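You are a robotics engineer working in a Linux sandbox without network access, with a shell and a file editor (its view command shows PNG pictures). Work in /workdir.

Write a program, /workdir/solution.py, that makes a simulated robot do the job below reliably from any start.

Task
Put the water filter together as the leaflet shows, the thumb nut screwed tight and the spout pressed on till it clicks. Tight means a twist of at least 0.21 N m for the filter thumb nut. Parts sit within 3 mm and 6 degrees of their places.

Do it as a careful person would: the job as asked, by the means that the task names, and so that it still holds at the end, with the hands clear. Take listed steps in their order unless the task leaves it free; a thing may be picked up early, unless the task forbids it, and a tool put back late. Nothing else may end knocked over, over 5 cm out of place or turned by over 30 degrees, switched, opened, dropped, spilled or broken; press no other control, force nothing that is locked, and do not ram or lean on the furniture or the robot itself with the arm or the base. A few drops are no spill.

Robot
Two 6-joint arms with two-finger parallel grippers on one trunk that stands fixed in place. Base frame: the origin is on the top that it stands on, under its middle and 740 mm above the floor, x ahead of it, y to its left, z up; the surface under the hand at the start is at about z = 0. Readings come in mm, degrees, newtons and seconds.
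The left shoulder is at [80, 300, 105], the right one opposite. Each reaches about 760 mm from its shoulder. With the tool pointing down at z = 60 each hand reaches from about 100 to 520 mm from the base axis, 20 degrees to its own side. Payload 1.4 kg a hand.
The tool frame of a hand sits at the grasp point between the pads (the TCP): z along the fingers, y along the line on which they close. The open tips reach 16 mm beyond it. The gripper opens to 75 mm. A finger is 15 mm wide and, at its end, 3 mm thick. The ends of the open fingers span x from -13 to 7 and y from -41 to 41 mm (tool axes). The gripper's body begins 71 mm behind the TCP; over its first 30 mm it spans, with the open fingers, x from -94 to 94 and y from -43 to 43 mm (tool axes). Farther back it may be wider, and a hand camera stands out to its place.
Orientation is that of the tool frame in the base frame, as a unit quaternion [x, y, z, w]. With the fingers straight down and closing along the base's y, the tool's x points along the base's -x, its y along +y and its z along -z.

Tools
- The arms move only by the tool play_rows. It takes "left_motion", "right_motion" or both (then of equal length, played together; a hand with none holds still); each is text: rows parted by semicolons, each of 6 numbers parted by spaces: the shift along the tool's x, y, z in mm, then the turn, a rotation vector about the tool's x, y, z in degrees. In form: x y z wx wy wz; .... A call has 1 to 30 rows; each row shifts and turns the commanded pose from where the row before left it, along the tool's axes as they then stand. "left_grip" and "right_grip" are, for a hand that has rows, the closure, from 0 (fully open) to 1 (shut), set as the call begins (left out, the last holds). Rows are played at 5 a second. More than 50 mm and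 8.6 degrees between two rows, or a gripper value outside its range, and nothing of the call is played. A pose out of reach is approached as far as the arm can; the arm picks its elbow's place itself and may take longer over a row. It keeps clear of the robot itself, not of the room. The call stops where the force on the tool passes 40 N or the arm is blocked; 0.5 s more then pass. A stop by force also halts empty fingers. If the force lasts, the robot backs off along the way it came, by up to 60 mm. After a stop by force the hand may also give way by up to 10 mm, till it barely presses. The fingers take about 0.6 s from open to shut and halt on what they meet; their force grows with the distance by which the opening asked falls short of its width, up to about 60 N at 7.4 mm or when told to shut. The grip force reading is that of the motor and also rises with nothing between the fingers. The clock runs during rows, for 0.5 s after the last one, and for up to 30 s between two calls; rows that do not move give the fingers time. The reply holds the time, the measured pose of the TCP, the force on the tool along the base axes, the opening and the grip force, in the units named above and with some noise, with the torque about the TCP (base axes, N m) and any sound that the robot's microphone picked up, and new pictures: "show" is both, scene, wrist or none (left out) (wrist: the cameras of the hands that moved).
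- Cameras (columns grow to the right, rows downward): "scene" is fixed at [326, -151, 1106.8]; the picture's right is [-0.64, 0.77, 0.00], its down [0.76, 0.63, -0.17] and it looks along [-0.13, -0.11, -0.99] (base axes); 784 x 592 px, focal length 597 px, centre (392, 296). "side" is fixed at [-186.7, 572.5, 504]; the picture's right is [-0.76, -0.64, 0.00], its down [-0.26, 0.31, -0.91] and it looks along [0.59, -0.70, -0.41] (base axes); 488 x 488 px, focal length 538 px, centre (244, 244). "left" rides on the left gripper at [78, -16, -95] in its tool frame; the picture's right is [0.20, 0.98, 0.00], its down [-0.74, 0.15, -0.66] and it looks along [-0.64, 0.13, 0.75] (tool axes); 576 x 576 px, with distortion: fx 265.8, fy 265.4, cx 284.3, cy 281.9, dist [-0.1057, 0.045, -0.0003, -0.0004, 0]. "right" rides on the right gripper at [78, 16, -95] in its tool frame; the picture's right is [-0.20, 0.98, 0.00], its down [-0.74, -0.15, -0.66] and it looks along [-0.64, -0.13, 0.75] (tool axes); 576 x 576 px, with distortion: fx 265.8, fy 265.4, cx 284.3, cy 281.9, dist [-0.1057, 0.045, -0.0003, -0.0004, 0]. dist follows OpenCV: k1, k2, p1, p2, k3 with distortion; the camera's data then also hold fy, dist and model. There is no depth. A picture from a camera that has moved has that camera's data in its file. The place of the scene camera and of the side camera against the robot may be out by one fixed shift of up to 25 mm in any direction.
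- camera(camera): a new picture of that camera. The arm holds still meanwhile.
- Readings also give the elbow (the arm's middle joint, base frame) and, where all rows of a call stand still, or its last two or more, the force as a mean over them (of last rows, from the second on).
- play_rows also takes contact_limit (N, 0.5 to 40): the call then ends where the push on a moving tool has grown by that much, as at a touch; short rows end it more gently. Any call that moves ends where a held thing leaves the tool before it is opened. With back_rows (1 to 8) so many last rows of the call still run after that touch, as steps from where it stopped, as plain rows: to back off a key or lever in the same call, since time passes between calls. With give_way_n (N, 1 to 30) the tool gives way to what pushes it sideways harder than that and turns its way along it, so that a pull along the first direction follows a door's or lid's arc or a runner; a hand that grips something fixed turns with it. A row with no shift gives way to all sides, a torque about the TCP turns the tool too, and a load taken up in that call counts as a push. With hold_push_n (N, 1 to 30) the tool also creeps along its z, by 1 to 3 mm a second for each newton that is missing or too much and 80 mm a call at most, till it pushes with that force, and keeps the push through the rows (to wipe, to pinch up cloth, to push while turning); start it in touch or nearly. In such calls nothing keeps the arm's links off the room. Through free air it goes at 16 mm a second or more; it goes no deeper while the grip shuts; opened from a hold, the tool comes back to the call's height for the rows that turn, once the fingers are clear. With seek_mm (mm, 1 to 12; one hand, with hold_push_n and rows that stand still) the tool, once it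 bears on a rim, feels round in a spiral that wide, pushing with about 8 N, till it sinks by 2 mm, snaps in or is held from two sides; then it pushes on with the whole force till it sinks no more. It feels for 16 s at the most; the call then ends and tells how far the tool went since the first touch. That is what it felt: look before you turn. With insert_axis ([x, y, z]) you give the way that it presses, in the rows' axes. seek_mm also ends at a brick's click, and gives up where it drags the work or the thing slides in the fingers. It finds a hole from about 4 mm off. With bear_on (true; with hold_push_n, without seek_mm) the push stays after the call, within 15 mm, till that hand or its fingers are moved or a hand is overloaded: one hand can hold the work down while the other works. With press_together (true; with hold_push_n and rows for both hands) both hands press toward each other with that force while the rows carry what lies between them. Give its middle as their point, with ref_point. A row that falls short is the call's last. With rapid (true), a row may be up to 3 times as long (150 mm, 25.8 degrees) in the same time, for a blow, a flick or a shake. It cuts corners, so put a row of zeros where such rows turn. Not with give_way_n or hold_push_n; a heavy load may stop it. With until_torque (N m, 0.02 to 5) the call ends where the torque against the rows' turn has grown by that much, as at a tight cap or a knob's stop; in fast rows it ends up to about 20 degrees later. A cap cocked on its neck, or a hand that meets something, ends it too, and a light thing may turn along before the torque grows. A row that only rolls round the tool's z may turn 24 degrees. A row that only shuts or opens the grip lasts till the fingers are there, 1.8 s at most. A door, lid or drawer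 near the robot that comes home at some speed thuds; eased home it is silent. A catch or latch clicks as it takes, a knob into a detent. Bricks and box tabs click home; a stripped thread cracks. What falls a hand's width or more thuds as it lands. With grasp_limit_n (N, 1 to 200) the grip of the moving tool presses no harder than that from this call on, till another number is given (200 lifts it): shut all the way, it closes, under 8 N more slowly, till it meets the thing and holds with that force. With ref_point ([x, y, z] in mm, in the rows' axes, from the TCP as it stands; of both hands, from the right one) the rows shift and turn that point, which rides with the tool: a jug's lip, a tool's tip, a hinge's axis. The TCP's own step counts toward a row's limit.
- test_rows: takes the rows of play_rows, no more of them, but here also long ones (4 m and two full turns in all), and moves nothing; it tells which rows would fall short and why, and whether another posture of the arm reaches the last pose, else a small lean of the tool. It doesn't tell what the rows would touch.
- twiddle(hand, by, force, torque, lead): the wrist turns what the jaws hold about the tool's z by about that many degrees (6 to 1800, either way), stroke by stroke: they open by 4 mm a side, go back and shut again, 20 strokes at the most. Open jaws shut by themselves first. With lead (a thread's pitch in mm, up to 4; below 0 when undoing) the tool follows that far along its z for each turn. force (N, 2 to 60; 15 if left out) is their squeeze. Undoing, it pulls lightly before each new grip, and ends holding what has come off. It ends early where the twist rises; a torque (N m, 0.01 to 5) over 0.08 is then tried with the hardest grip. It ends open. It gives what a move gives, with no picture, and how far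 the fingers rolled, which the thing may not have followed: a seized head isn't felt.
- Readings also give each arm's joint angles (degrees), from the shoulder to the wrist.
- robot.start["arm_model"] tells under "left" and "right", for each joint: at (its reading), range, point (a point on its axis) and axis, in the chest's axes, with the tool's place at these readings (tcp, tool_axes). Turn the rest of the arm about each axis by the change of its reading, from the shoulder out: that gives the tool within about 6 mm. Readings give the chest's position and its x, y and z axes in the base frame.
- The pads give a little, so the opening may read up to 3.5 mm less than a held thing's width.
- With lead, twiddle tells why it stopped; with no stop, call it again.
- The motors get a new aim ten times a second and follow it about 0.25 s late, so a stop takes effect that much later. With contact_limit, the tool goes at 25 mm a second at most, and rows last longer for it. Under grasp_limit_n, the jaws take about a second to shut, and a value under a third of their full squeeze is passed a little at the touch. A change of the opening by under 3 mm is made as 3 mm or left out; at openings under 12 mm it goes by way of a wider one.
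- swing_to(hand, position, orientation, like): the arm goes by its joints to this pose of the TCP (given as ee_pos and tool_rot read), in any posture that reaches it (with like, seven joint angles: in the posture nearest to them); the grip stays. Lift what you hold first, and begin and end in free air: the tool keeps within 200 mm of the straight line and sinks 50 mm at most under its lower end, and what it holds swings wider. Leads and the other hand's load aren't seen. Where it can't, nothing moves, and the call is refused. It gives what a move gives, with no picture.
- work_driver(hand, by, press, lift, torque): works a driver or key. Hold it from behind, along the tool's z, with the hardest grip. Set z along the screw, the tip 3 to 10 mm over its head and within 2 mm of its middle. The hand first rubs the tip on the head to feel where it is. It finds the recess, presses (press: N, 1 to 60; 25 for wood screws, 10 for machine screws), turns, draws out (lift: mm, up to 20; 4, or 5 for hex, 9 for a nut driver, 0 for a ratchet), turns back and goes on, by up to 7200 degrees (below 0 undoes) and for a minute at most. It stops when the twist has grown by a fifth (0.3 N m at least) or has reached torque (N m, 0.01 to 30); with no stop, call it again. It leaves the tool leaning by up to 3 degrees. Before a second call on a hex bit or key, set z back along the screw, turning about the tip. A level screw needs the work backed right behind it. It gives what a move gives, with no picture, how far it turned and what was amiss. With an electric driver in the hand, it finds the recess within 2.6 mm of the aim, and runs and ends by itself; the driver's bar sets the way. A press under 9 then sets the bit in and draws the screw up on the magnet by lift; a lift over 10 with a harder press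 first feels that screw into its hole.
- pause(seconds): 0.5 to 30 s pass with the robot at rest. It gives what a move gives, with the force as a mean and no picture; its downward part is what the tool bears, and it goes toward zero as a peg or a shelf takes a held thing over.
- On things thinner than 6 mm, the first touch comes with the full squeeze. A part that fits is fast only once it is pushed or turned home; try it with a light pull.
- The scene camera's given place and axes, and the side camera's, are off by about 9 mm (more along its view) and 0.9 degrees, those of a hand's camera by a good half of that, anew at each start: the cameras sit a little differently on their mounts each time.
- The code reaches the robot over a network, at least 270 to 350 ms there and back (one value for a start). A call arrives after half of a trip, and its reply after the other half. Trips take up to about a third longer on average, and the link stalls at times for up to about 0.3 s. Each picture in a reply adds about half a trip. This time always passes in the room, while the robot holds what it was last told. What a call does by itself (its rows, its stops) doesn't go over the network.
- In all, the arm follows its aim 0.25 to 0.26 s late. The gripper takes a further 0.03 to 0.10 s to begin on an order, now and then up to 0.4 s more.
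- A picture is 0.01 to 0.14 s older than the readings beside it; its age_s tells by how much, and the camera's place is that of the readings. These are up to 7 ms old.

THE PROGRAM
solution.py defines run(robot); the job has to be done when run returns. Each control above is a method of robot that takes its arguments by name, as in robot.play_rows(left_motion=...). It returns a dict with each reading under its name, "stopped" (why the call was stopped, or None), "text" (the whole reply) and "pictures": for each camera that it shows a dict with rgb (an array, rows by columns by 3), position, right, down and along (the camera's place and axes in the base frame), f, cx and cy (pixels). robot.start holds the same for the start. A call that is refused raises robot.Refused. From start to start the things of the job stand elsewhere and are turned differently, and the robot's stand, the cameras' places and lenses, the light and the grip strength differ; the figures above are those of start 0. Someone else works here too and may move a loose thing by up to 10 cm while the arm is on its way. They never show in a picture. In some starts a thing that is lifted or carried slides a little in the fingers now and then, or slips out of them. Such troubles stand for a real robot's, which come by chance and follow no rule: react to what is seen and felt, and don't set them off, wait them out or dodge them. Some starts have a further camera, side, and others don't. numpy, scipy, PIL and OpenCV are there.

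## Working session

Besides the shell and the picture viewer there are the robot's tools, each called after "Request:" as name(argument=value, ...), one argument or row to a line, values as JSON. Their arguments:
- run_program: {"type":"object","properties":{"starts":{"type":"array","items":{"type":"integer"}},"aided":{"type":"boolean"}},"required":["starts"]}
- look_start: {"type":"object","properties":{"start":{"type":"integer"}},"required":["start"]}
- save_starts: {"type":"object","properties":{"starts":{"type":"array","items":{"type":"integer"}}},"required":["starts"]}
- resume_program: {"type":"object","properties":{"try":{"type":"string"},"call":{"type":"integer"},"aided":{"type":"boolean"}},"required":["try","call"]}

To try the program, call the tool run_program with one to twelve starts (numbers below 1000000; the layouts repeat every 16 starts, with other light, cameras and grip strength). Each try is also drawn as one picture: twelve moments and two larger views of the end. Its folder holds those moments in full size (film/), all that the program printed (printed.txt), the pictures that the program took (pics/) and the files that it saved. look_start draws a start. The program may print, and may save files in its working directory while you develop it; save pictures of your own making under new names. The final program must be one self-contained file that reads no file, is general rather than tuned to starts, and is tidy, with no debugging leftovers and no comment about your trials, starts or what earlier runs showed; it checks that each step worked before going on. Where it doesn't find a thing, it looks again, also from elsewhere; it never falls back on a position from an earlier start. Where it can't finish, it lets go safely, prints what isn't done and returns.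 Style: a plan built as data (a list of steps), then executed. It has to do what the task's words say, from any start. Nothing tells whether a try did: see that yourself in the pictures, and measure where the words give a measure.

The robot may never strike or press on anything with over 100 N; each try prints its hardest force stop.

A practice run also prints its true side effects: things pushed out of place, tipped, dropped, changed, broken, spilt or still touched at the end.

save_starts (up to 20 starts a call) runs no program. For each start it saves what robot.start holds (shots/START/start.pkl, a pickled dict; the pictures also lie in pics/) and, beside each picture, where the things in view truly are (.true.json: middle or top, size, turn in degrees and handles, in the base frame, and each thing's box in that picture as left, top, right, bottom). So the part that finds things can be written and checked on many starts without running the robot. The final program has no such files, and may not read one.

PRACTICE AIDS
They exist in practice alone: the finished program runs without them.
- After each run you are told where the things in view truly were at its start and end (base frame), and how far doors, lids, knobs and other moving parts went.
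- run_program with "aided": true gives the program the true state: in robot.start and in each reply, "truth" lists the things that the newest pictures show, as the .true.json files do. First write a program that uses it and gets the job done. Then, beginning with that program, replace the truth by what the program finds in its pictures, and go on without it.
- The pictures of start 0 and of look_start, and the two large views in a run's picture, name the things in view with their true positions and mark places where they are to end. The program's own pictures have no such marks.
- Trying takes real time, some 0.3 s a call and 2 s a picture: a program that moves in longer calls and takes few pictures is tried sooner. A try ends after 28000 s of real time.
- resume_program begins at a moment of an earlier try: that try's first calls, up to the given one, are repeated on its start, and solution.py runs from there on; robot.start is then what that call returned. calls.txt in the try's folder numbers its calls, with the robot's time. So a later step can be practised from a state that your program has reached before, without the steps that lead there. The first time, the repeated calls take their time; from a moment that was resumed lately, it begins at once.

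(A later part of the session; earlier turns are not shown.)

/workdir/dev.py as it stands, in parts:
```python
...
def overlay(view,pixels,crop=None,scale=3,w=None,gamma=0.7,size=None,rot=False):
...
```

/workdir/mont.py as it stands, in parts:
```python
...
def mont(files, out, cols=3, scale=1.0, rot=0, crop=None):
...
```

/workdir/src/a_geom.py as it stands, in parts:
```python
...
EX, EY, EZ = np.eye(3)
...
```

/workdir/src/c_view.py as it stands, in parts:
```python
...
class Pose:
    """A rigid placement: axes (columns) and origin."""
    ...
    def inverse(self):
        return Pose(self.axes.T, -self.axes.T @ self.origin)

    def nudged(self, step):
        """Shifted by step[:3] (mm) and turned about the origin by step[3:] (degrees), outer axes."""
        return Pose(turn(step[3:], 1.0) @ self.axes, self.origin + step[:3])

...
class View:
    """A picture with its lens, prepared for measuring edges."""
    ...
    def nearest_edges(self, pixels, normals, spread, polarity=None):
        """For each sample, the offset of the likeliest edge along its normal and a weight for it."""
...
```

```bash
cd /workdir && cat src/a_geom.py src/b_arm.py src/c_view.py
```

```text
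import cv2
import numpy as np
from scipy import ndimage
from scipy.optimize import least_squares
from scipy.spatial.transform import Rotation

# ---------------------------------------------------------------- geometry

EX, EY, EZ = np.eye(3)
TOOL_DOWN = np.diag([-1.0, 1.0, -1.0])


def turn(axis, degrees):
    return Rotation.from_rotvec(np.asarray(axis, float) * np.radians(degrees)).as_matrix()


def rotvec(matrix):
    return Rotation.from_matrix(matrix).as_rotvec(degrees=True)


def unit(vector):
    return np.asarray(vector, float) / np.linalg.norm(vector)


def wrap(degrees):
    return (degrees + 180.0) % 360.0 - 180.0


def bearing(vector):
    return np.degrees(np.arctan2(vector[1], vector[0]))


def heading(degrees):
    return np.array([np.cos(np.radians(degrees)), np.sin(np.radians(degrees)), 0.0])


def at_height(point, z):
    return np.array([point[0], point[1], z], float)


def attitude(yaw, pitch):
    """Tool axes with level jaws and the fingers leaning from straight down toward `yaw`."""
    return turn(EZ, yaw) @ turn(EY, -pitch) @ TOOL_DOWN


class Kinematics:
    """Joints: waist, shoulder, elbow, wrist pitch, wrist swing, roll; alike for both arms."""

    UPPER, FORE, FORE_RISE, WRIST = 264.0, 252.25, 13.76, 73.8
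    TCP = np.array([44.0, 0.0, 166.5])
    LOW = np.array([-140.0, -88.0, 2.0, -88.0, -88.0, -118.0])
    HIGH = np.array([140.0, 118.0, 175.0, 88.0, 88.0, 118.0])

    def __init__(self, side):
        self.foot = np.array([60.0, 300.0 * side, 105.0])

    def chain(self, q):
        """Elbow, wrist and TCP positions, and the tool axes."""
        waist = turn(EZ, q[0])
        a, b = np.radians([q[1], q[1] + q[2] - self.FORE_RISE])
        elbow = np.array([20.0 + self.UPPER * np.sin(a), 0.0, self.UPPER * np.cos(a)])
        wrist = elbow + self.FORE * np.array([np.sin(b), 0.0, np.cos(b)])
        pitched = turn(EY, q[1] + q[2] + q[3] - 180.0)
        axes = waist @ pitched @ turn(EX, q[4]) @ turn(EZ, q[5]) @ TOOL_DOWN
        tcp = self.foot + waist @ (wrist - self.WRIST * pitched[:, 2]) + axes @ self.TCP
        return self.foot + waist @ elbow, self.foot + waist @ wrist, tcp, axes

    def forward(self, q):
        return self.chain(q)[2:]

    def inverse(self, position, axes):
        """Joint angles for a pose, or None beyond the length of the arm."""
        centre = position - axes @ self.TCP - self.foot
        waist = bearing(centre)
        pitch, swing, roll = Rotation.from_matrix(
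            turn(EZ, -waist) @ axes @ TOOL_DOWN).as_euler("YXZ", degrees=True)
        out = np.hypot(centre[0], centre[1]) - 20.0 + self.WRIST * np.sin(np.radians(pitch))
        up = centre[2] + self.WRIST * np.cos(np.radians(pitch))
        cosine = (out ** 2 + up ** 2 - self.UPPER ** 2 - self.FORE ** 2) / (2 * self.UPPER * self.FORE)
        if abs(cosine) > 0.995:
            return None
        bend = np.arccos(cosine)
        shoulder = np.degrees(np.arctan2(out, up) - np.arctan2(
            self.FORE * np.sin(bend), self.UPPER + self.FORE * cosine))
        elbow = np.degrees(bend) + self.FORE_RISE
        return np.array([waist, shoulder, elbow, pitch + 180.0 - shoulder - elbow, swing, roll])

    def margin(self, position, axes):
        """Degrees left to the nearest joint stop at this pose."""
        q = self.inverse(position, axes)
        if q is None:
            return -90.0
        return min(np.min(q - self.LOW), np.min(self.HIGH - q), q[2] - 28.0)

    def jacobian(self, q):
        """TCP shift (mm) and turn (degrees) for one degree of each joint."""
        position, axes = self.forward(q)
        columns = []
        for step in np.eye(6) * 0.01:
            moved, turned = self.forward(q + step)
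            columns.append(np.r_[moved - position, rotvec(turned @ axes.T)] / 0.01)
        return np.array(columns).T


# ---------------------------------------------------------------- arms

class Arm:
    """One arm, driven through its joints' dead bands, which are learnt while it moves."""

    BAND = np.array([0.55, 1.3, 1.1, 1.6, 1.35, 1.0])

    def __init__(self, robot, name):
        self.robot, self.name = robot, name
        self.side = 1 if name == "left" else -1
        self.kin = Kinematics(self.side)
        self.read(robot.start)
        self.command = self.q.copy()
        self.play = np.stack([np.zeros(6), self.BAND], 1)
        self.doubt = np.array([np.diag([0.5, 0.15 * band]) ** 2 for band in self.BAND])
        self.gauge = np.zeros(6)

    def read(self, reply):
        self.reply = reply
        self.position = np.array(reply[self.name + "_ee_pos"], float)
        self.axes = Rotation.from_quat(reply[self.name + "_tool_rot"]).as_matrix()
        self.gap = reply[self.name + "_finger_gap"]
        self.force = np.array(reply[self.name + "_ft_force"], float)
        self.torque = np.array(reply[self.name + "_torque"], float)
        self.q = self.kin.inverse(self.position, self.axes)

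    def send(self, commands, grip=None, **options):
        """Play a list of commanded joint angles as rows."""
        poses = [self.kin.forward(q) for q in [self.command] + list(commands)]
        rows = [np.r_[a.T @ (p1 - p), rotvec(a.T @ a1)] for (p, a), (p1, a1) in zip(poses, poses[1:])]
        options[self.name + "_motion"] = "; ".join(" ".join("%.3f" % v for v in row) for row in rows)
        if grip is not None:
            options[self.name + "_grip"] = float(np.clip(grip, 0.0, 1.0))
        self.read(self.robot.play_rows(**options))
        self.command = np.array(commands[-1])
        return self.reply

    def learn(self, sense, travel):
        """Update offset and band width of the joints that ended a move sliding in `sense`."""
        for j in range(6):
            self.doubt[j] += np.diag([0.004, 0.001]) * min(travel, 25.0)
            if sense[j]:
                row = np.array([1.0, sense[j]])
                gain = self.doubt[j] @ row / (row @ self.doubt[j] @ row + 0.15 ** 2)
                self.play[j] += gain * (self.command[j] - self.q[j] - row @ self.play[j])
                self.doubt[j] -= np.outer(gain, row @ self.doubt[j])
        self.play[:, 1] = np.clip(self.play[:, 1], 0.4 * self.BAND, 2.5 * self.BAND)

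    def follow(self, path, rest=3, **options):
        """Take the joints through a list of angles, leading each by its dead band."""
        start = self.q.copy()
        commands, last, sense, run = [], start, np.zeros(6), np.zeros(6)
        for q in path:
            moving = np.abs(q - last) > 0.08
            now = np.where(moving, np.sign(q - last), sense)
            run = np.where(now == sense, run, 0.0) + np.abs(q - last) * moving
            sense, last = now, np.where(moving, q, last)
            commands.append(np.clip(q + self.play[:, 0] + sense * self.play[:, 1],
                                    self.kin.LOW + 0.3, self.kin.HIGH - 0.3))
        commands = self.spaced(commands) + [commands[-1]] * rest
        while len(commands) > 30:
            self.send(commands[:26], grip=options.get("grip"))
            commands = commands[26:]
        self.send(commands, **options)
        slid = (run > 0.3) & (np.abs(self.q - start) > 0.2)
        self.learn(sense * slid, np.abs(self.q - start).max())
        return self.reply

    def spaced(self, commands):
        """The same commands with further ones between them, so that no row is too long."""
        result, last = [], self.command
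        for q in commands:
            (p, a), (p1, a1) = self.kin.forward(last), self.kin.forward(q)
            count = int(max(np.linalg.norm(p1 - p) / 45.0, np.linalg.norm(rotvec(a.T @ a1)) / 8.0)) + 1
            result += [last + (q - last) * (k + 1) / count for k in range(count)]
            last = q
        return result

    def line(self, position, axes, speed=30.0, start=None):
        """Joint angles along a straight line, one set a row, slowing down toward the end."""
        p0, a0 = start or (self.position, self.axes)
        swing = rotvec(a0.T @ axes)
        count = int(max(np.linalg.norm(position - p0) / speed, np.linalg.norm(swing) / 6.0)) + 1
        shares = [(k + 1) / count for k in range(count - 1)] + [1 - 0.35 / count, 1 - 0.1 / count, 1.0]
        return [self.kin.inverse(p0 + (position - p0) * s, a0 @ turn(swing, s)) for s in shares]

    def move(self, position, axes=None, speed=30.0, **options):
        axes = self.axes if axes is None else axes
        return self.follow(self.line(np.asarray(position, float), axes, speed), **options)


# ---------------------------------------------------------------- pictures

class Pose:
    """A rigid placement: axes (columns) and origin."""

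    def __init__(self, axes=None, origin=(0.0, 0.0, 0.0)):
        self.axes = np.eye(3) if axes is None else np.asarray(axes, float)
        self.origin = np.asarray(origin, float)

    def __mul__(self, other):
        return Pose(self.axes @ other.axes, self.axes @ other.origin + self.origin)

    def __call__(self, points):
        return np.asarray(points, float) @ self.axes.T + self.origin

    def inverse(self):
        return Pose(self.axes.T, -self.axes.T @ self.origin)

    def nudged(self, step):
        """Shifted by step[:3] (mm) and turned about the origin by step[3:] (degrees), outer axes."""
        return Pose(turn(step[3:], 1.0) @ self.axes, self.origin + step[:3])

    def minus(self, other):
        return np.r_[self.origin - other.origin, rotvec(self.axes @ other.axes.T)]


class View:
    """A picture with its lens, prepared for measuring edges."""

    def __init__(self, picture):
        self.rgb = np.asarray(picture["rgb"])
        self.focal = np.array([picture["f"], picture.get("fy", picture["f"])], float)
        self.centre = np.array([picture["cx"], picture["cy"]], float) - 0.5
        self.radial = np.array(picture.get("dist", [0.0, 0.0])[:2], float)
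        u, _, v = np.linalg.svd(np.array([picture["right"], picture["down"], picture["along"]], float).T)
        self.told = Pose(u @ v, picture["position"])
        self.size = np.array(self.rgb.shape[1::-1])
        light = np.sqrt(cv2.GaussianBlur(self.rgb.astype(np.float32), (0, 0), 0.7) + 8.0) * 16.0
        mix = np.array([[0.3, 0.5, 0.2], [0.8, -0.8, 0.0], [0.35, 0.35, -0.7]], np.float32)
        self.tones = cv2.transform(light, mix)
        self.slopes = {}

    def project(self, points):
        """Pixels of points given in the camera's axes."""
        flat = points[..., :2] / np.maximum(points[..., 2:], 1.0)
        r2 = np.minimum(np.sum(flat ** 2, -1, keepdims=True), 4.0)
        return flat * (1 + self.radial[0] * r2 + self.radial[1] * r2 ** 2) * self.focal + self.centre

    def rays(self, pixels):
        bent = (np.asarray(pixels, float) - self.centre) / self.focal
        flat = bent
        for _ in range(8):
            r2 = np.sum(flat ** 2, -1, keepdims=True)
            flat = bent / (1 + self.radial[0] * r2 + self.radial[1] * r2 ** 2)
        return np.concatenate([flat, np.ones_like(flat[..., :1])], -1)

    def shows(self, pixels, border=3):
        return np.all((pixels > border) & (pixels < self.size - 1 - border), -1)

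    @staticmethod
    def sample(image, pixels):
        """Values of an image at an array of (column, row) pairs with two leading axes."""
        return cv2.remap(image, pixels.astype(np.float32), None, cv2.INTER_LINEAR,
                         borderMode=cv2.BORDER_REPLICATE)

    def edges_across(self, pixels, normals, reach):
        """Offsets along the normals, and the signed tone slopes there."""
        offsets = np.arange(-reach - 1.0, reach + 1.01, 0.5)
        along = normals[:, ::-1] * [1.0, -1.0]
        line = pixels[:, None] + offsets[:, None] * normals[:, None]
        profile = sum(self.sample(self.tones, line + k * along[:, None]) for k in (-1.2, 0.0, 1.2)) / 3.0
        return offsets[1:-1], profile[:, 2:] - profile[:, :-2]

    def nearest_edges(self, pixels, normals, spread, polarity=None):
        """For each sample, the offset of the likeliest edge along its normal and a weight for it."""
        offsets, slopes = self.edges_across(pixels, normals, np.ceil(2.5 * spread + 1))
        strength = np.linalg.norm(slopes, axis=-1)
        if polarity is not None:
            strength = strength * np.where(slopes[..., 0] * polarity[:, None] < 0, 0.2, 1.0)
        before, here, after = strength[:, :-2], strength[:, 1:-1], strength[:, 2:]
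        peak = (here > before) & (here >= after)
        place = offsets[1:-1] + 0.25 * (before - after) / np.minimum(before - 2 * here + after, -1e-6) * peak
        odds = peak * here ** 2 / (here ** 2 + 5.0 ** 2) * (1 + here / 30.0) * np.exp(-0.5 * (place / spread) ** 2)
        best = np.argmax(odds, 1)
        pick = np.arange(len(pixels)), best
        return place[pick], odds[pick] / (odds.sum(1) + 0.15)

    def edge_support(self, pixels, normals, blur):
        """0 to 1 for each sample: how clearly an edge with that normal runs through it."""
        if blur not in self.slopes:
            smooth = cv2.GaussianBlur(self.tones, (0, 0), 0.6)
            dx, dy = (cv2.Sobel(smooth, cv2.CV_32F, *d, scale=0.125) for d in ((1, 0), (0, 1)))
            xx, yy, xy = np.sum(dx * dx, -1), np.sum(dy * dy, -1), np.sum(dx * dy, -1)
            field = np.dstack([xx - yy, 2 * xy]) / (xx + yy + 4.0 ** 2)[..., None]
            self.slopes[blur] = cv2.GaussianBlur(field, (0, 0), blur) if blur else field
        field = self.sample(self.slopes[blur], pixels)
        nx, ny = normals[..., 0], normals[..., 1]
        return np.maximum(field[..., 0] * (nx * nx - ny * ny) + field[..., 1] * 2 * nx * ny, -0.1)

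    def trace(self, points, tangents):
        """Pixels and picture normals of edge samples given in the camera's axes."""
        pixels = self.project(points)
        along = self.project(points + 0.2 * tangents) - pixels
        along /= np.linalg.norm(along, axis=-1, keepdims=True) + 1e-9
        return pixels, along[..., ::-1] * [1.0, -1.0]
```

```bash
cd /workdir && cat fing.py dev.py mont.py exp3.py; ls runs runs/* | head -80
```

```text
from dev import *
u,_,vt=np.linalg.svd(np.array([[0.203,-0.7385,-0.643],[0.9792,0.153,0.1334],[0,-0.6567,0.7541]]))
ML=Pose(u@vt,[77.7,-16.15,-95.05])
Sy=np.diag([1.,-1,1]);Sx=np.diag([-1.,1,1])
MR=Pose(Sy@ML.axes@Sx,Sy@ML.origin)
v0=View(pickle.load(open('shots/0/start.pkl','rb'))['pictures']['left'])
def back(px,ax,val):
    d=ML.axes@v0.rays(np.array(px,float)); return ML.origin+d*(val-ML.origin[ax])/d[ax]
# segments: finger sign, p0, p1 (order so that normal points outward = brighter)
raw=[(-1,(214,254),(186,396),(1,-38.5),(1,-41)),
     (-1,(189,273),(208,248),(0,5),(0,4)),
     (-1,(99,343),(183,279),(0,10),(0,5)),
     (-1,(87,364),(95,348),(0,12),(0,10)),
     (1,(333.5,396),(342.5,287),(1,41),(1,38.5)),
     (1,(343.5,280),(349.5,270),(1,37.5),(1,37.5)),
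     (1,(355,270.5),(372,301),(0,4),(0,3)),
     (1,(377,308),(428,371),(0,3),(0,0)),
     (1,(432,378),(445,409),(0,0),(0,-2))]
F=np.array([r[0] for r in raw]);V=np.array([[back(r[1],*r[3]),back(r[2],*r[4])] for r in raw])
V[:,:,1]-=F[:,None]*37.5
V0=V.copy();PX=np.array([[r[1],r[2]] for r in raw],float)
N=[24,6,18,4,20,3,8,14,6]
seg=np.repeat(np.arange(len(N)),N);tt=np.concatenate([(np.arange(n)+.5)/n for n in N])
def pts(V,gap,side):
    P=V[seg,0]+(V[seg,1]-V[seg,0])*tt[:,None]; P=P+np.outer(F[seg]*gap/2,EY)
    T=V[seg,1]-V[seg,0];T=T/np.linalg.norm(T,axis=1)[:,None]
    return (P,T) if side>0 else (P@Sy,-T@Sy)
data=[];cams={}
for s in range(32):
    st=pickle.load(open(f'shots/{s}/start.pkl','rb'))
    for h in ('left','right'): data.append([(s,h),View(st['pictures'][h]),75.])
for s in (0,7,9):
    for l in pickle.load(open(f'runs/007_start{s}/log.pkl','rb')):
        if l['tag']=='gap' and l['gap']>15: data.append([(s,l['arm']),View(l['pic']),l['gap']])
def trace(key,view,gap,V,x):
    sd=1 if key[1]=='left' else -1
    P,T=pts(V,gap,sd);M=(ML if sd>0 else MR).nudged(x).inverse()
    return view.trace(M(P),T@M.axes.T)
g=np.array([(a,b,c) for a in np.arange(-12,13,1.5) for b in np.arange(-12,13,1.5) for c in np.arange(-20,21,2)])
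for key,view,gap in data[:64]:
    sd=1 if key[1]=='left' else -1;M0=ML if sd>0 else MR
    P,T=pts(V,gap,sd);Mi=M0.inverse()
    px,n=view.trace(Mi(P)[None]-g[:,None],(T@Mi.axes.T)[None])
    lum=view.tones[...,0]
    sc=np.tanh((view.sample(lum,px+3*n)-view.sample(lum,px-3*n))/25).mean(1)
    cams[key]=np.r_[M0.axes@g[sc.argmax()],0,0,0]
keys=list(cams)
from scipy.sparse import lil_matrix
for spread in (3,3,2,2,1.5,1.5,1,1,1,0.7,0.7):
    obs=[]
    for key,view,gap in data:
        px,n=trace(key,view,gap,V,cams[key])
        off,w=view.nearest_edges(px,n,spread,np.ones(len(px)))
        w=w*((gap>50)|(seg>0))
        obs.append((px+off[:,None]*n,n,w))
    nv=V.size
    def res(x):
        Vx=x[:nv].reshape(V.shape);C=x[nv:].reshape(-1,6);out=[]
        for (key,view,gap),(t,n,w) in zip(data,obs):
            px,n2=trace(key,view,gap,Vx,C[keys.index(key)])
            out.append(np.sum((px-t)*n2,1)*np.sqrt(w)/0.7)
        out.append((C/[4,4,4,.3,.3,.3]).ravel());out.append((Vx-V0).ravel()/8)
        Pp=Vx+F[:,None,None]*37.5*EY;out.append((v0.project(ML.nudged(C[0]).inverse()(Pp))-PX).ravel()/0.7)
        return np.concatenate(out)
    x=np.r_[V.ravel(),np.concatenate([cams[k] for k in keys])]
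    m=len(seg)
    for it in range(3):
        r=res(x);Jm=np.zeros((len(r),len(x)))
        for k in range(nv):
            d=np.zeros(len(x));d[k]=1e-3;Jm[:,k]=(res(x+d)-r)/1e-3
        for k in range(6):
            d=np.zeros(len(x));d[nv+k::6]=1e-3;c=(res(x+d)-r)/1e-3
            for i,dd in enumerate(data): Jm[i*m:(i+1)*m,nv+keys.index(dd[0])*6+k]=c[i*m:(i+1)*m]
            for i in range(len(keys)): Jm[len(data)*m+i*6+k,nv+i*6+k]=c[len(data)*m+i*6+k]
        W=np.ones(len(r));W[:len(data)*m]=1/(1+(r[:len(data)*m]/spread)**2)
        x=x-np.linalg.solve(Jm.T@(Jm*W[:,None]),Jm.T@(W*r))
    V=x[:nv].reshape(V.shape);C=x[nv:].reshape(-1,6);cams=dict(zip(keys,C))
    r=res(x)[:len(data)*m].reshape(len(data),m)*0.7
    
print(np.c_[F,V.reshape(-1,6)])
print('rms per seg',np.array([r[:,seg==k].std() for k in range(len(N))]))
Cc=np.array([np.r_[(ML if k[1]=='left' else MR).axes.T@c[:3],c[3:]] for k,c in cams.items()])
print(Cc.mean(0),Cc.std(0),np.abs(Cc).max(0));print(np.sort(r.std(1))[-6:])
pickle.dump((F,V,cams),open('fing.pkl','wb'))
ims=[]
for i in (int(np.argmax(r.std(1))),70,68):
    key,view,gap=data[i];ims.append(overlay(view,trace(key,view,gap,V,cams[key])[0],(80,220,480,460),1.5))
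mont(ims,'v/a.png')
import glob,pickle,json,sys,os
exec(''.join(open(f).read() for f in sorted(glob.glob('/workdir/src/*.py'))))
from mont import mont
from PIL import Image
np.set_printoptions(suppress=True,linewidth=200,precision=2)
def overlay(view,pixels,crop=None,scale=3,w=None,gamma=0.7,size=None,rot=False):
    if crop is None:
        c=(pixels.min(0)+pixels.max(0))/2; h=np.ptp(pixels,axis=0).max()/2+15
        crop=np.r_[c-h,c+h]
    x0,y0,x1,y1=crop
    if size: scale=size/(x1-x0)
    M=np.array([[scale,0,-x0*scale],[0,scale,-y0*scale]],float)
    im=cv2.warpAffine(view.rgb,M,(int(round((x1-x0)*scale)),int(round((y1-y0)*scale))),flags=cv2.INTER_CUBIC)
    im=(255*(im/255)**gamma).astype(np.uint8)
    for i,p in enumerate(pixels):
        q=(p-[x0,y0])*scale
        col=(0,255,0) if w is None or w[i]>0.4 else (255,0,255)
        cv2.circle(im,(int(q[0]*8),int(q[1]*8)),8,col,-1,cv2.LINE_AA,3)
    return im[::-1,::-1].copy() if rot else im
import sys
from PIL import Image
def mont(files, out, cols=3, scale=1.0, rot=0, crop=None):
    ims=[Image.open(f).convert('RGB') if isinstance(f,str) else Image.fromarray(f) for f in files]
    if crop: ims=[i.crop(crop) for i in ims]
    if rot: ims=[i.rotate(rot) for i in ims]
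    ims=[i.resize((int(i.width*scale),int(i.height*scale)),Image.LANCZOS) for i in ims]
    w=max(i.width for i in ims);h=max(i.height for i in ims)
    rows=(len(ims)+cols-1)//cols
    im=Image.new('RGB',(w*cols,h*rows))
    for k,i in enumerate(ims): im.paste(i,((k%cols)*w,(k//cols)*h))
    im.save(out)
import pickle
np.set_printoptions(suppress=True,linewidth=200,precision=2)
LOG=[]
def note(A,r,tag):
    LOG.append(dict(tag=tag,arm=A.name,q=A.q.copy(),cq=A.command-A.play[:,0],p=A.position,R=A.axes,gap=A.gap,pic=r['pictures'][A.name],truth=r.get('truth')))
def go(A,p,yaw,pitch,tag='',show='wrist'):
    p=np.array(p,float);R=attitude(yaw,pitch)
    mg=A.kin.margin(p,R)
    if mg<2.5:
        return
    r=A.move(p,R,**({'show':show} if show else {}))
    bad=[v for k,v in r.items() if 'reach' in k]
    if bad or r['stopped']: print(A.name[0],tag,p,r['stopped'],bad)
    if show: note(A,r,tag)
def run(robot):
    L=Arm(robot,'left');R=Arm(robot,'right')
    T={}
    for t in robot.start['truth']: T[t['name']]=np.array(t['centre'])
    def around(A,c,tag,views):
        yaw0=bearing(c-A.kin.foot)
        for dy,pitch,fwd,z in views:
            yaw=yaw0+dy
            go(A,at_height(c+heading(yaw)*fwd,z),yaw,pitch,tag)
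    for A in (L,R):
        A.move(A.position+[0,0,25],A.axes)
        go(A,A.kin.foot*[1,1,0]+heading(bearing(A.position-A.kin.foot))*300+[0,0,210],bearing(A.position-A.kin.foot),18,show=None)
    go(L,[280,200,200],-25,15,show=None)
    go(R,[280,-330,215],0,18,show=None)
    for A in (L,R):
        for g in (0,0.25,0.5,0.75,1,0.6,0):
            note(A,A.send([A.command]*6,grip=g,show='wrist'),'gap')
    b=T['filter base']
    V=[(0,20,0,210),(30,25,0,205),(60,30,0,200),(0,30,-20,200),(-30,25,0,205),(-60,30,0,200),(0,45,-70,200),(0,50,-120,240),(0,15,-90,180),(0,5,-90,140),(30,10,-90,120),(0,40,-100,120),(0,20,-95,60),(-30,20,-95,80),(0,40,-100,200),(0,30,-100,240)]
    A,O=(R,L) if b[1]<0 else (L,R)
    around(A,b,'base',V)
    go(A,[280,360*A.side,220],10*A.side,20,show=None)
    around(O,b,'base',V)
    go(O,[280,330*O.side,220],0,20,show=None)
    V=[(0,15,0,160),(30,15,0,130),(-30,15,0,130),(0,10,0,70),(0,30,0,65),(20,20,0,70),(-20,20,0,70),(0,30,-20,200)]
    around(R,T['carbon cartridge'],'carbon',V)
    around(L,T['filter lid'],'lid',[(0,15,0,160),(30,20,0,160),(-30,20,0,160),(0,20,-30,90),(0,30,0,60),(0,40,-10,60),(0,20,0,160)])
    pickle.dump(LOG,open('log.pkl','wb'))
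runs:
002_start1
003_start3
004_start0
005_start15
007_start0
007_start7
007_start9

runs/002_start1:
pics

runs/003_start3:
calls.txt
film
film.png
pics
printed.txt
solution.py

runs/004_start0:
calls.txt
film
film.png
log.pkl
pics
printed.txt
solution.py

runs/005_start15:
calls.txt
film
film.png
log.pkl
pics
printed.txt
solution.py

runs/007_start0:
calls.txt
film
film.png
log.pkl
pics
printed.txt
solution.py

runs/007_start7:
calls.txt
film
film.png
log.pkl
pics
printed.txt
solution.py

runs/007_start9:
calls.txt
film
film.png
log.pkl
pics
printed.txt
solution.py
```

View /workdir/start0/pics/000_scene.png

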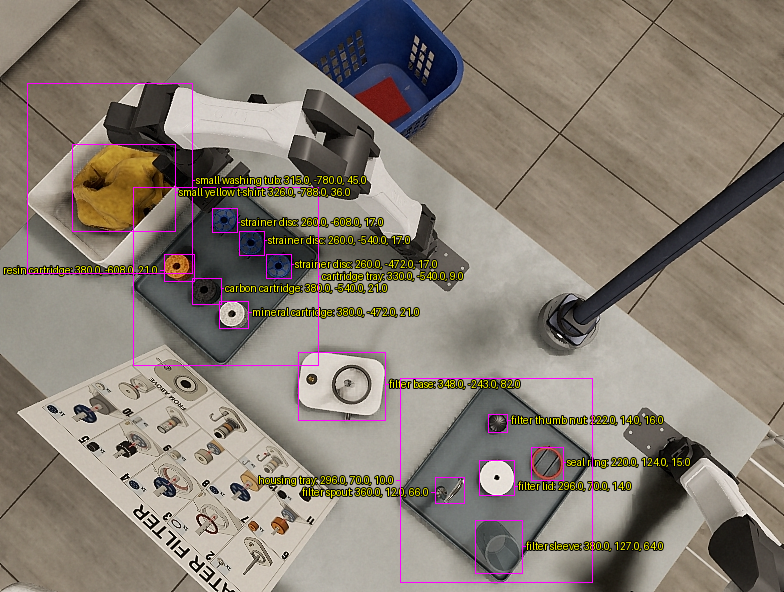

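View /workdir/start0/pics/000_side.png

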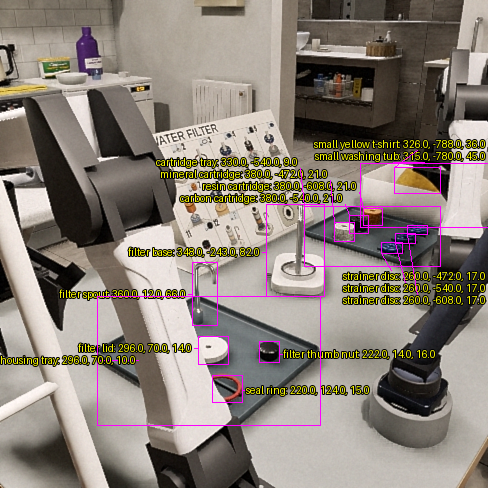

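```bash
cd /workdir && cat > fing2.py <<'EOF'
from dev import *
u,_,vt=np.linalg.svd(np.array([[0.203,-0.7385,-0.643],[0.9792,0.153,0.1334],[0,-0.6567,0.7541]]))
ML=Pose(u@vt,[77.7,-16.15,-95.05])
Sy=np.diag([1.,-1,1]);Sx=np.diag([-1.,1,1])
MR=Pose(Sy@ML.axes@Sx,Sy@ML.origin)
F,V,cams=pickle.load(open('fing.pkl','rb'))
V[1]=np.array([V[6,1],V[6,0]])*[1,-1,1]
N=[24,6,18,4,20,3,8,14,6]
seg=np.repeat(np.arange(len(N)),N);tt=np.concatenate([(np.arange(n)+.5)/n for n in N])
def pts(V,gap,side):
    P=V[seg,0]+(V[seg,1]-V[seg,0])*tt[:,None]; P=P+np.outer(F[seg]*gap/2,EY)
    T=V[seg,1]-V[seg,0];T=T/np.linalg.norm(T,axis=1)[:,None]
    return (P,T) if side>0 else (P@Sy,-T@Sy)
data=[]
for s in range(32):
    st=pickle.load(open(f'shots/{s}/start.pkl','rb'))
    for h in ('left','right'): data.append([(s,h),View(st['pictures'][h]),75.])
for s in (0,7,9):
    for l in pickle.load(open(f'runs/007_start{s}/log.pkl','rb')):
        if l['tag']=='gap' and l['gap']>15: data.append([(s,l['arm']),View(l['pic']),l['gap']])
def trace(key,view,gap,V,x):
    sd=1 if key[1]=='left' else -1
    P,T=pts(V,gap,sd);M=(ML if sd>0 else MR).nudged(x).inverse()
    return view.trace(M(P),T@M.axes.T)
keys=list(cams)
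for spread in (2,2,1.5,1.5,1,1,1,0.7,0.7):
    # gauge: mean mount = nominal
    mean=np.mean([c[:3]*([1,1,1] if k[1]=='left' else [1,-1,1]) for k,c in cams.items()],0)
    V=V-mean
    for k in keys: cams[k][:3]-=mean*([1,1,1] if k[1]=='left' else [1,-1,1])
    V0=V.copy()
    obs=[]
    for key,view,gap in data:
        px,n=trace(key,view,gap,V,cams[key])
        off,w=view.nearest_edges(px,n,spread,np.ones(len(px)))
        w=w*((gap>50)|(seg>0))
        obs.append((px+off[:,None]*n,n,w))
    nv=V.size
    def res(x):
        Vx=x[:nv].reshape(V.shape);C=x[nv:].reshape(-1,6);out=[]
        for (key,view,gap),(t,n,w) in zip(data,obs):
            px,n2=trace(key,view,gap,Vx,C[keys.index(key)])
            out.append(np.sum((px-t)*n2,1)*np.sqrt(w)/0.7)
        out.append((C/[4,4,4,.3,.3,.3]).ravel());out.append((Vx-V0).ravel()/3)
        return np.concatenate(out)
    x=np.r_[V.ravel(),np.concatenate([cams[k] for k in keys])]
    m=len(seg)
    for it in range(2):
        r=res(x);Jm=np.zeros((len(r),len(x)))
        for k in range(nv):
            d=np.zeros(len(x));d[k]=1e-3;Jm[:,k]=(res(x+d)-r)/1e-3
        for k in range(6):
            d=np.zeros(len(x));d[nv+k::6]=1e-3;c=(res(x+d)-r)/1e-3
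            for i,dd in enumerate(data): Jm[i*m:(i+1)*m,nv+keys.index(dd[0])*6+k]=c[i*m:(i+1)*m]
            for i in range(len(keys)): Jm[len(data)*m+i*6+k,nv+i*6+k]=c[len(data)*m+i*6+k]
        W=np.ones(len(r));W[:len(data)*m]=1/(1+(r[:len(data)*m]/spread)**2)
        x=x-np.linalg.solve(Jm.T@(Jm*W[:,None]),Jm.T@(W*r))
    V=x[:nv].reshape(V.shape);C=x[nv:].reshape(-1,6);cams=dict(zip(keys,C))
    r=res(x)[:len(data)*m].reshape(len(data),m)*0.7
print(np.c_[F,V.reshape(-1,6)])
print('rms per seg',np.array([r[:,seg==k].std() for k in range(len(N))]))
Cc=np.array([np.r_[(ML if k[1]=='left' else MR).axes.T@c[:3],c[3:]] for k,c in cams.items()])
print(Cc.mean(0),Cc.std(0),np.abs(Cc).max(0));print(np.sort(r.std(1))[-6:])
pickle.dump((F,V,cams),open('fing2.pkl','wb'))
ims=[]
for i in (int(np.argmax(r.std(1))),70,68):
    key,view,gap=data[i];ims.append(overlay(view,trace(key,view,gap,V,cams[key])[0],(80,220,480,460),1.5))
mont(ims,'v/a.png')
EOF
time python3 fing2.py; python3 -c "
import json;print(json.load(open('shots/0/pics/000_scene.true.json')) if 0 else '')"; ls shots/0 shots/0/pics; head -c 900 shots/0/pics/*scene*.true.json
```

```text
[[ -1.    -4.25   0.42  17.91 -55.56  -2.56 -39.  ]
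 [ -1.     4.87  -7.26  -9.25   4.8   -3.13  13.85]
 [ -1.     5.14 -25.13 -53.19   5.2   -8.7  -14.37]
 [ -1.     4.84 -25.39 -60.36   4.92 -25.32 -54.43]
 [  1.   -49.66   2.08 -33.36  -7.58  -0.49  13.12]
 [  1.    -4.54  -0.01  15.51   3.43   0.08  15.76]
 [  1.     5.2    2.87  13.5    5.32   6.93  -9.84]
 [  1.     5.58   8.31 -14.68   5.55  22.12 -47.42]
 [  1.     4.57  23.59 -50.09   4.32  23.93 -62.72]]
rms per seg [0.37 0.21 0.17 0.27 0.31 0.2  0.2  0.14 0.21]
[ 0.37 -0.    0.    0.1   0.    0.02] [3.08 2.88 6.04 0.27 0.29 0.18] [ 8.74  6.32 12.46  0.82  0.63  0.43]
[0.35 0.35 0.35 0.36 0.37 0.43]

shots/0:
pics
start.pkl

shots/0/pics:
000_left.json
000_left.png
000_left.true.json
000_right.json
000_right.png
000_right.true.json
000_scene.json
000_scene.png
000_scene.true.json
000_side.json
000_side.png
000_side.true.json
{"time_s": 0.0, "things": [{"name": "filter base", "centre": [348.0, -243.0, 82.0], "size": [150.0, 100.0, 164.0], "yaw": -57.0, "tilt": 0, "foot_top_z": [0.0, 164.0], "box": [298, 352, 385, 420]}, {"name": "seal ring", "centre": [220.0, 124.0, 15.0], "size": [56.0, 56.0, 4.0], "yaw": -89.0, "tilt": 0, "foot_top_z": [13.0, 17.0], "box": [531, 447, 563, 480]}, {"name": "strainer disc", "centre": [260.0, -472.0, 17.0], "size": [44.0, 44.0, 7.0], "yaw": -90.0, "tilt": 0, "foot_top_z": [13.0, 20.0], "box": [266, 254, 291, 278]}, {"name": "carbon cartridge", "centre": [380.0, -540.0, 21.0], "size": [44.0, 44.0, 30.0], "yaw": -90.0, "tilt": 0, "foot_top_z": [6.0, 36.0], "box": [192, 278, 221, 304]}, {"name": "strainer disc", "centre": [260.0, -540.0, 17.0], "size": [44.0, 44.0, 7.0], "yaw": -90.0, "tilt": 0, "foot_top_z": [13.0, 20.0], "box": [239, 231, 264, 255]}, {"name": "resin cartridge", 
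real	0m14.110s
user	0m15.517s
sys	0m0.961s
```

View /workdir/v/a.png

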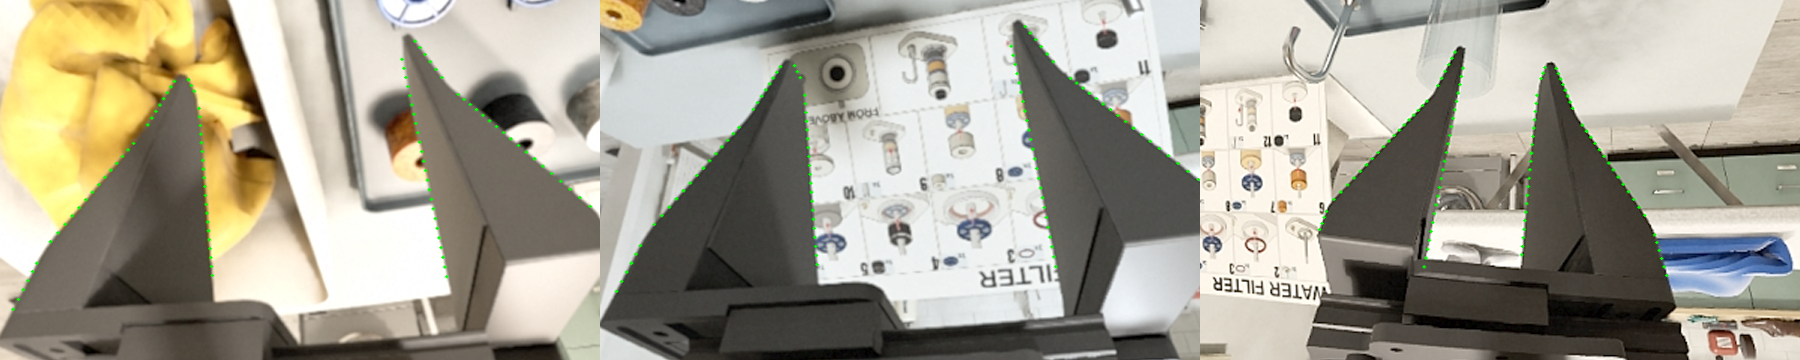

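```bash
cd /workdir
python3 - <<'EOF'
from dev import *
L=pickle.load(open('runs/007_start9/log.pkl','rb'))
B=[l for l in L if l['tag']=='base']
print(len(B),[ (l['arm'][0]) for l in B])
mont([B[i]['pic']['rgb'] for i in (0,3,6,8,9,10,11,12)],'v/a.png',cols=4,rot=180,scale=0.85)
EOF
```

```text
22 ['r', 'r', 'r', 'r', 'r', 'r', 'r', 'r', 'r', 'r', 'r', 'r', 'r', 'r', 'r', 'r', 'l', 'l', 'l', 'l', 'l', 'l']
```

View /workdir/v/a.png

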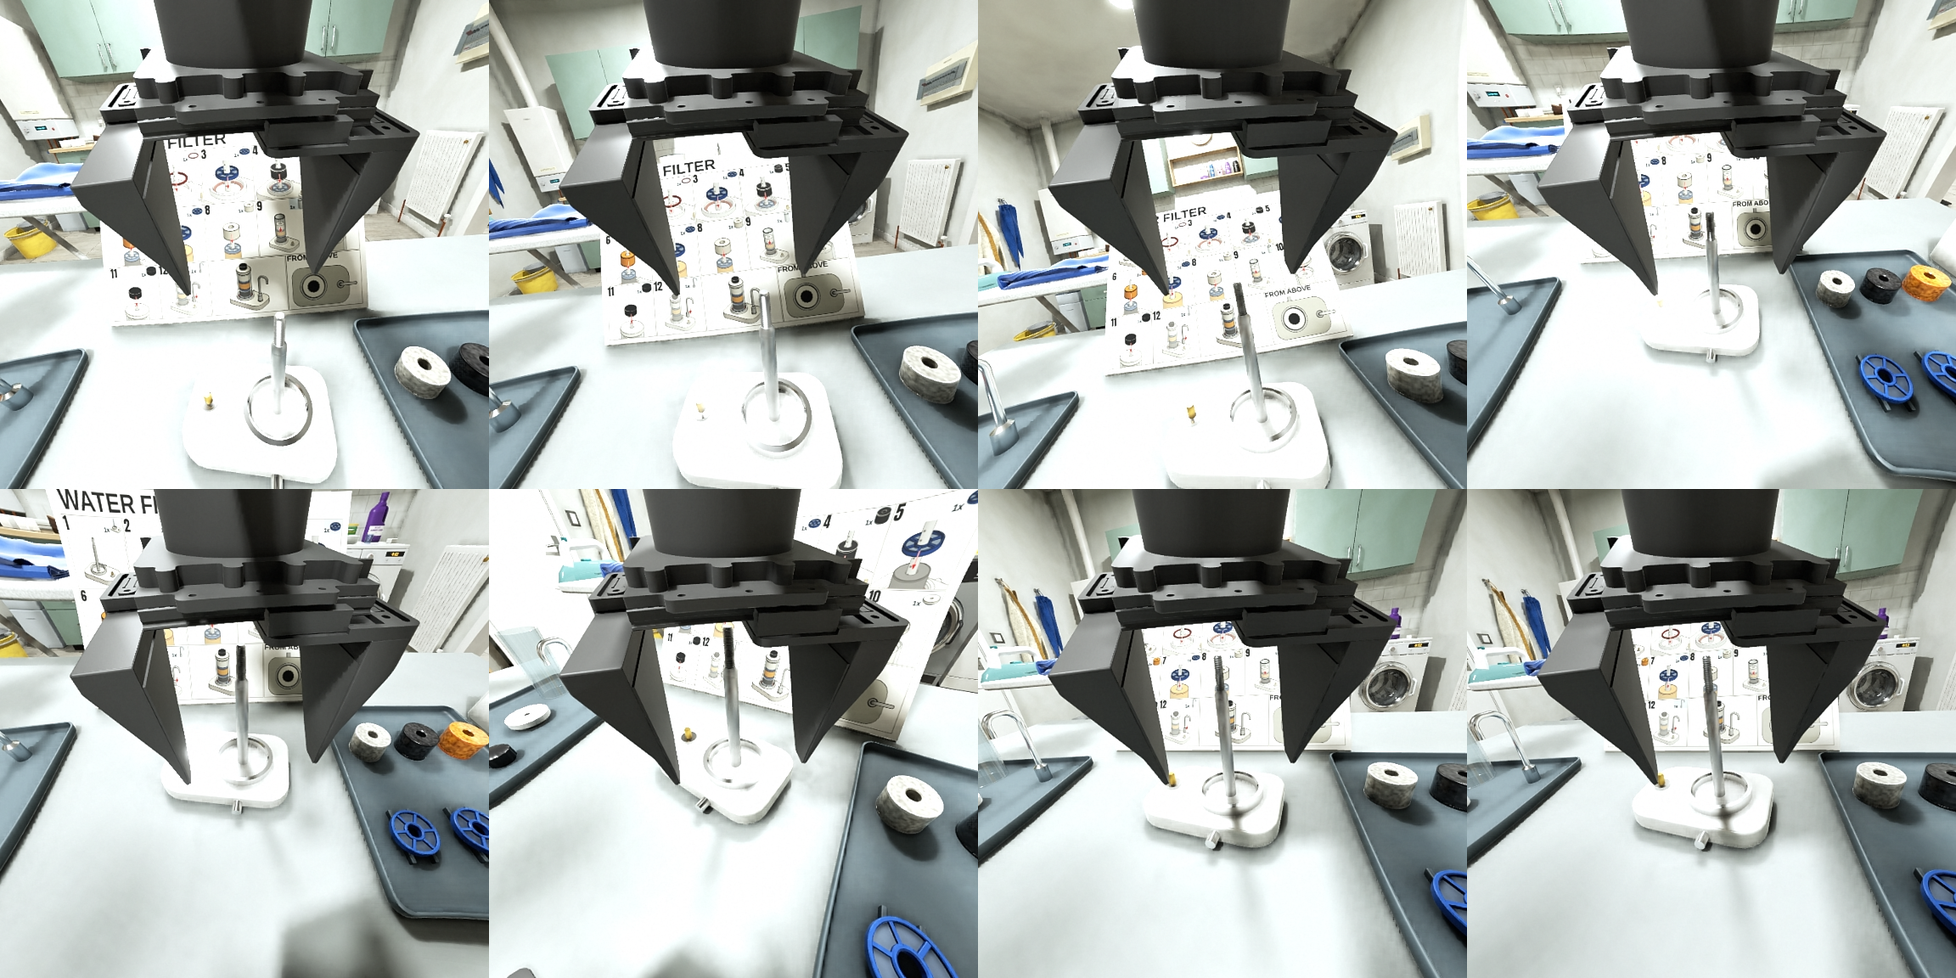

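```bash
cd /workdir && python3 - <<'EOF'
from dev import *
L=pickle.load(open('runs/007_start7/log.pkl','rb'))
B=[l for l in L if l['tag']=='base']
print(len(B),[ (l['arm'][0]) for l in B])
L0=pickle.load(open('runs/007_start0/log.pkl','rb'))
B0=[l for l in L0 if l['tag']=='base']
L5=pickle.load(open('runs/005_start15/log.pkl','rb'))
print([l['tag'] for l in L5])
B5=[l for l in L5 if l['tag']=='base']
mont([B[i]['pic']['rgb'] for i in (3,9,11)]+[B0[i]['pic']['rgb'] for i in (3,9)]+[B5[i]['pic']['rgb'] for i in (0,2,4)],'v/a.png',cols=4,rot=180,scale=1.4,crop=(110,20,450,400))
EOF
```

```text
27 ['l', 'l', 'l', 'l', 'l', 'l', 'l', 'l', 'l', 'l', 'l', 'l', 'l', 'l', 'l', 'l', 'r', 'r', 'r', 'r', 'r', 'r', 'r', 'r', 'r', 'r', 'r']
['base', 'base', 'base', 'base', 'base', 'base', 'base', 'base', 'base', 'spout', 'spout', 'spout', 'spout', 'sleeve', 'sleeve', 'lid', 'lid', 'lid', 'lid', 'nut', 'nut', 'nut', 'nut', 'nut', 'ring', 'ring', 'ring', 'ring', 'ring', 'carbon', 'carbon', 'carbon', 'carbon', 'carbon', 'carbon', 'carbon', 'carbon', 'base', 'base', 'base', 'base', 'base', 'base', 'base', 'base']
```

View /workdir/v/a.png

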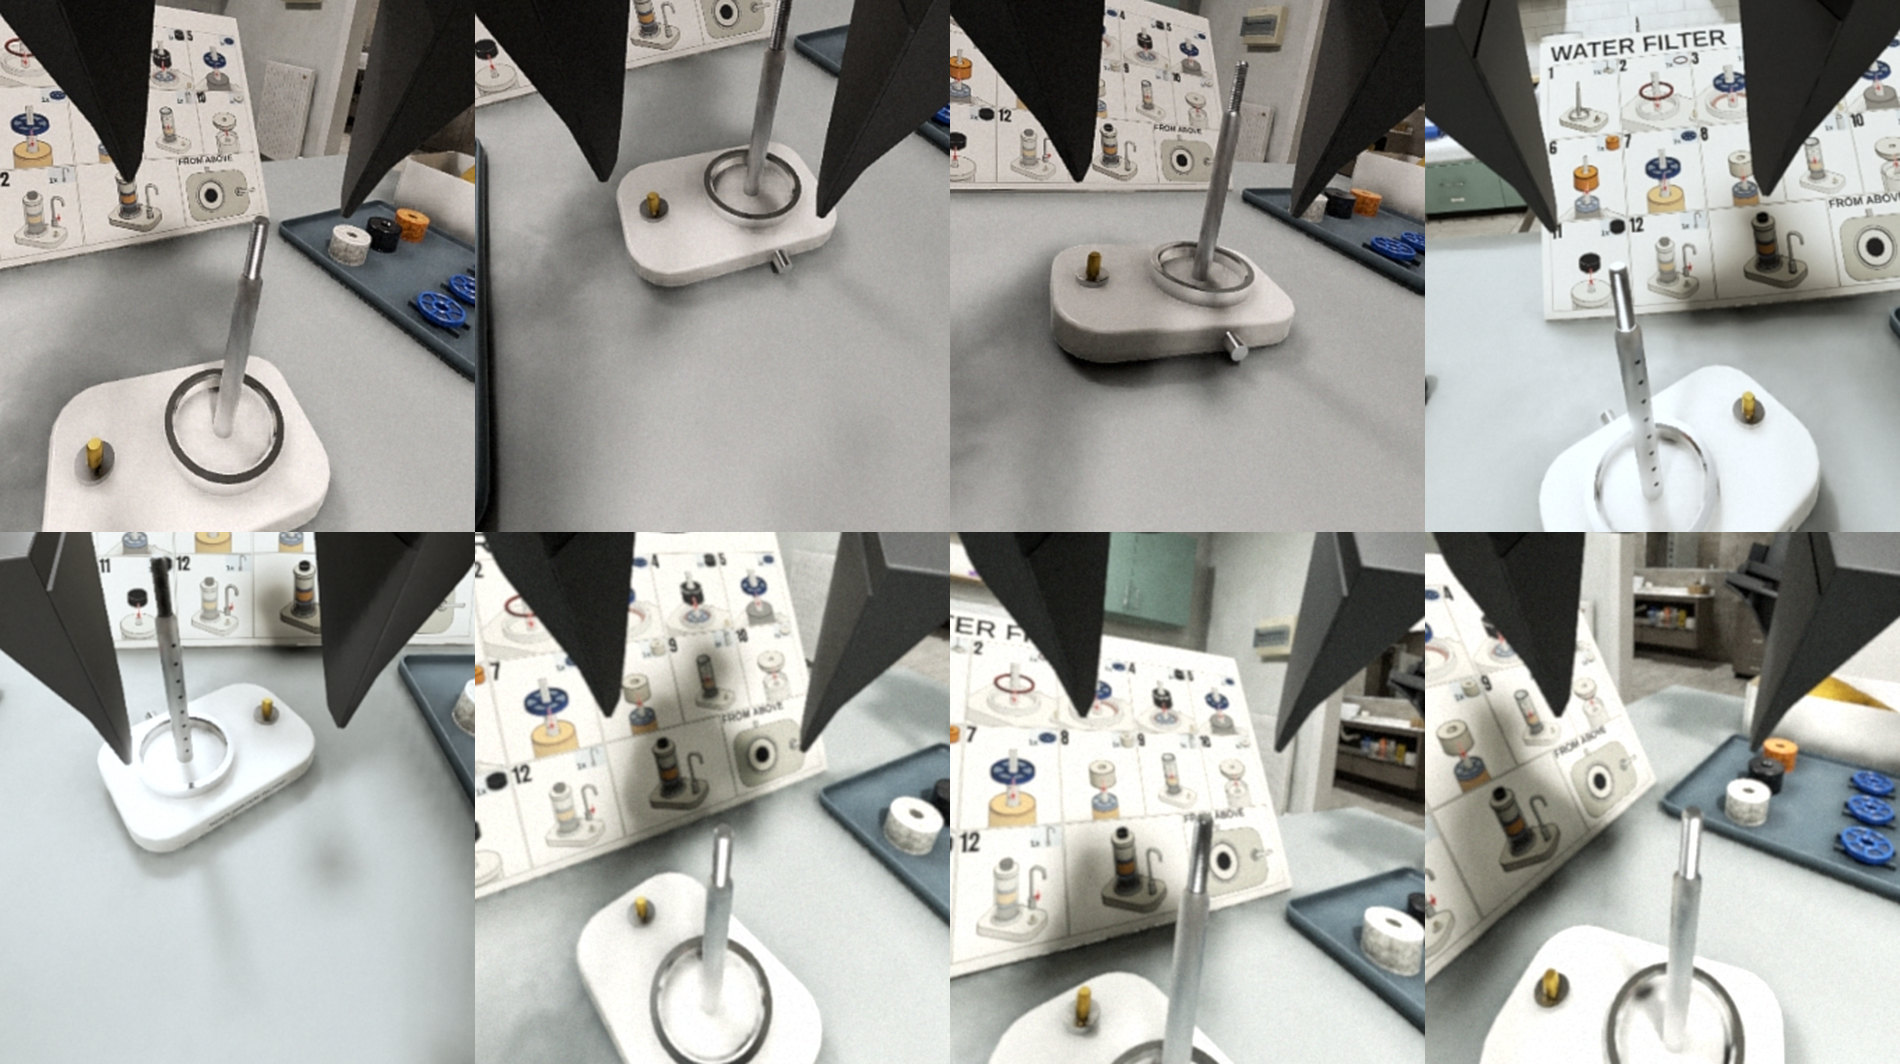

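```bash
cd /workdir && python3 - <<'EOF'
from dev import *
L5=pickle.load(open('runs/005_start15/log.pkl','rb'))
mont([L5[i]['pic']['rgb'] for i in (10,12,13,18,22,27,32,35)],'v/a.png',cols=4,rot=180,scale=1.3,crop=(100,60,470,430))
EOF
```

```text
(no output)
```

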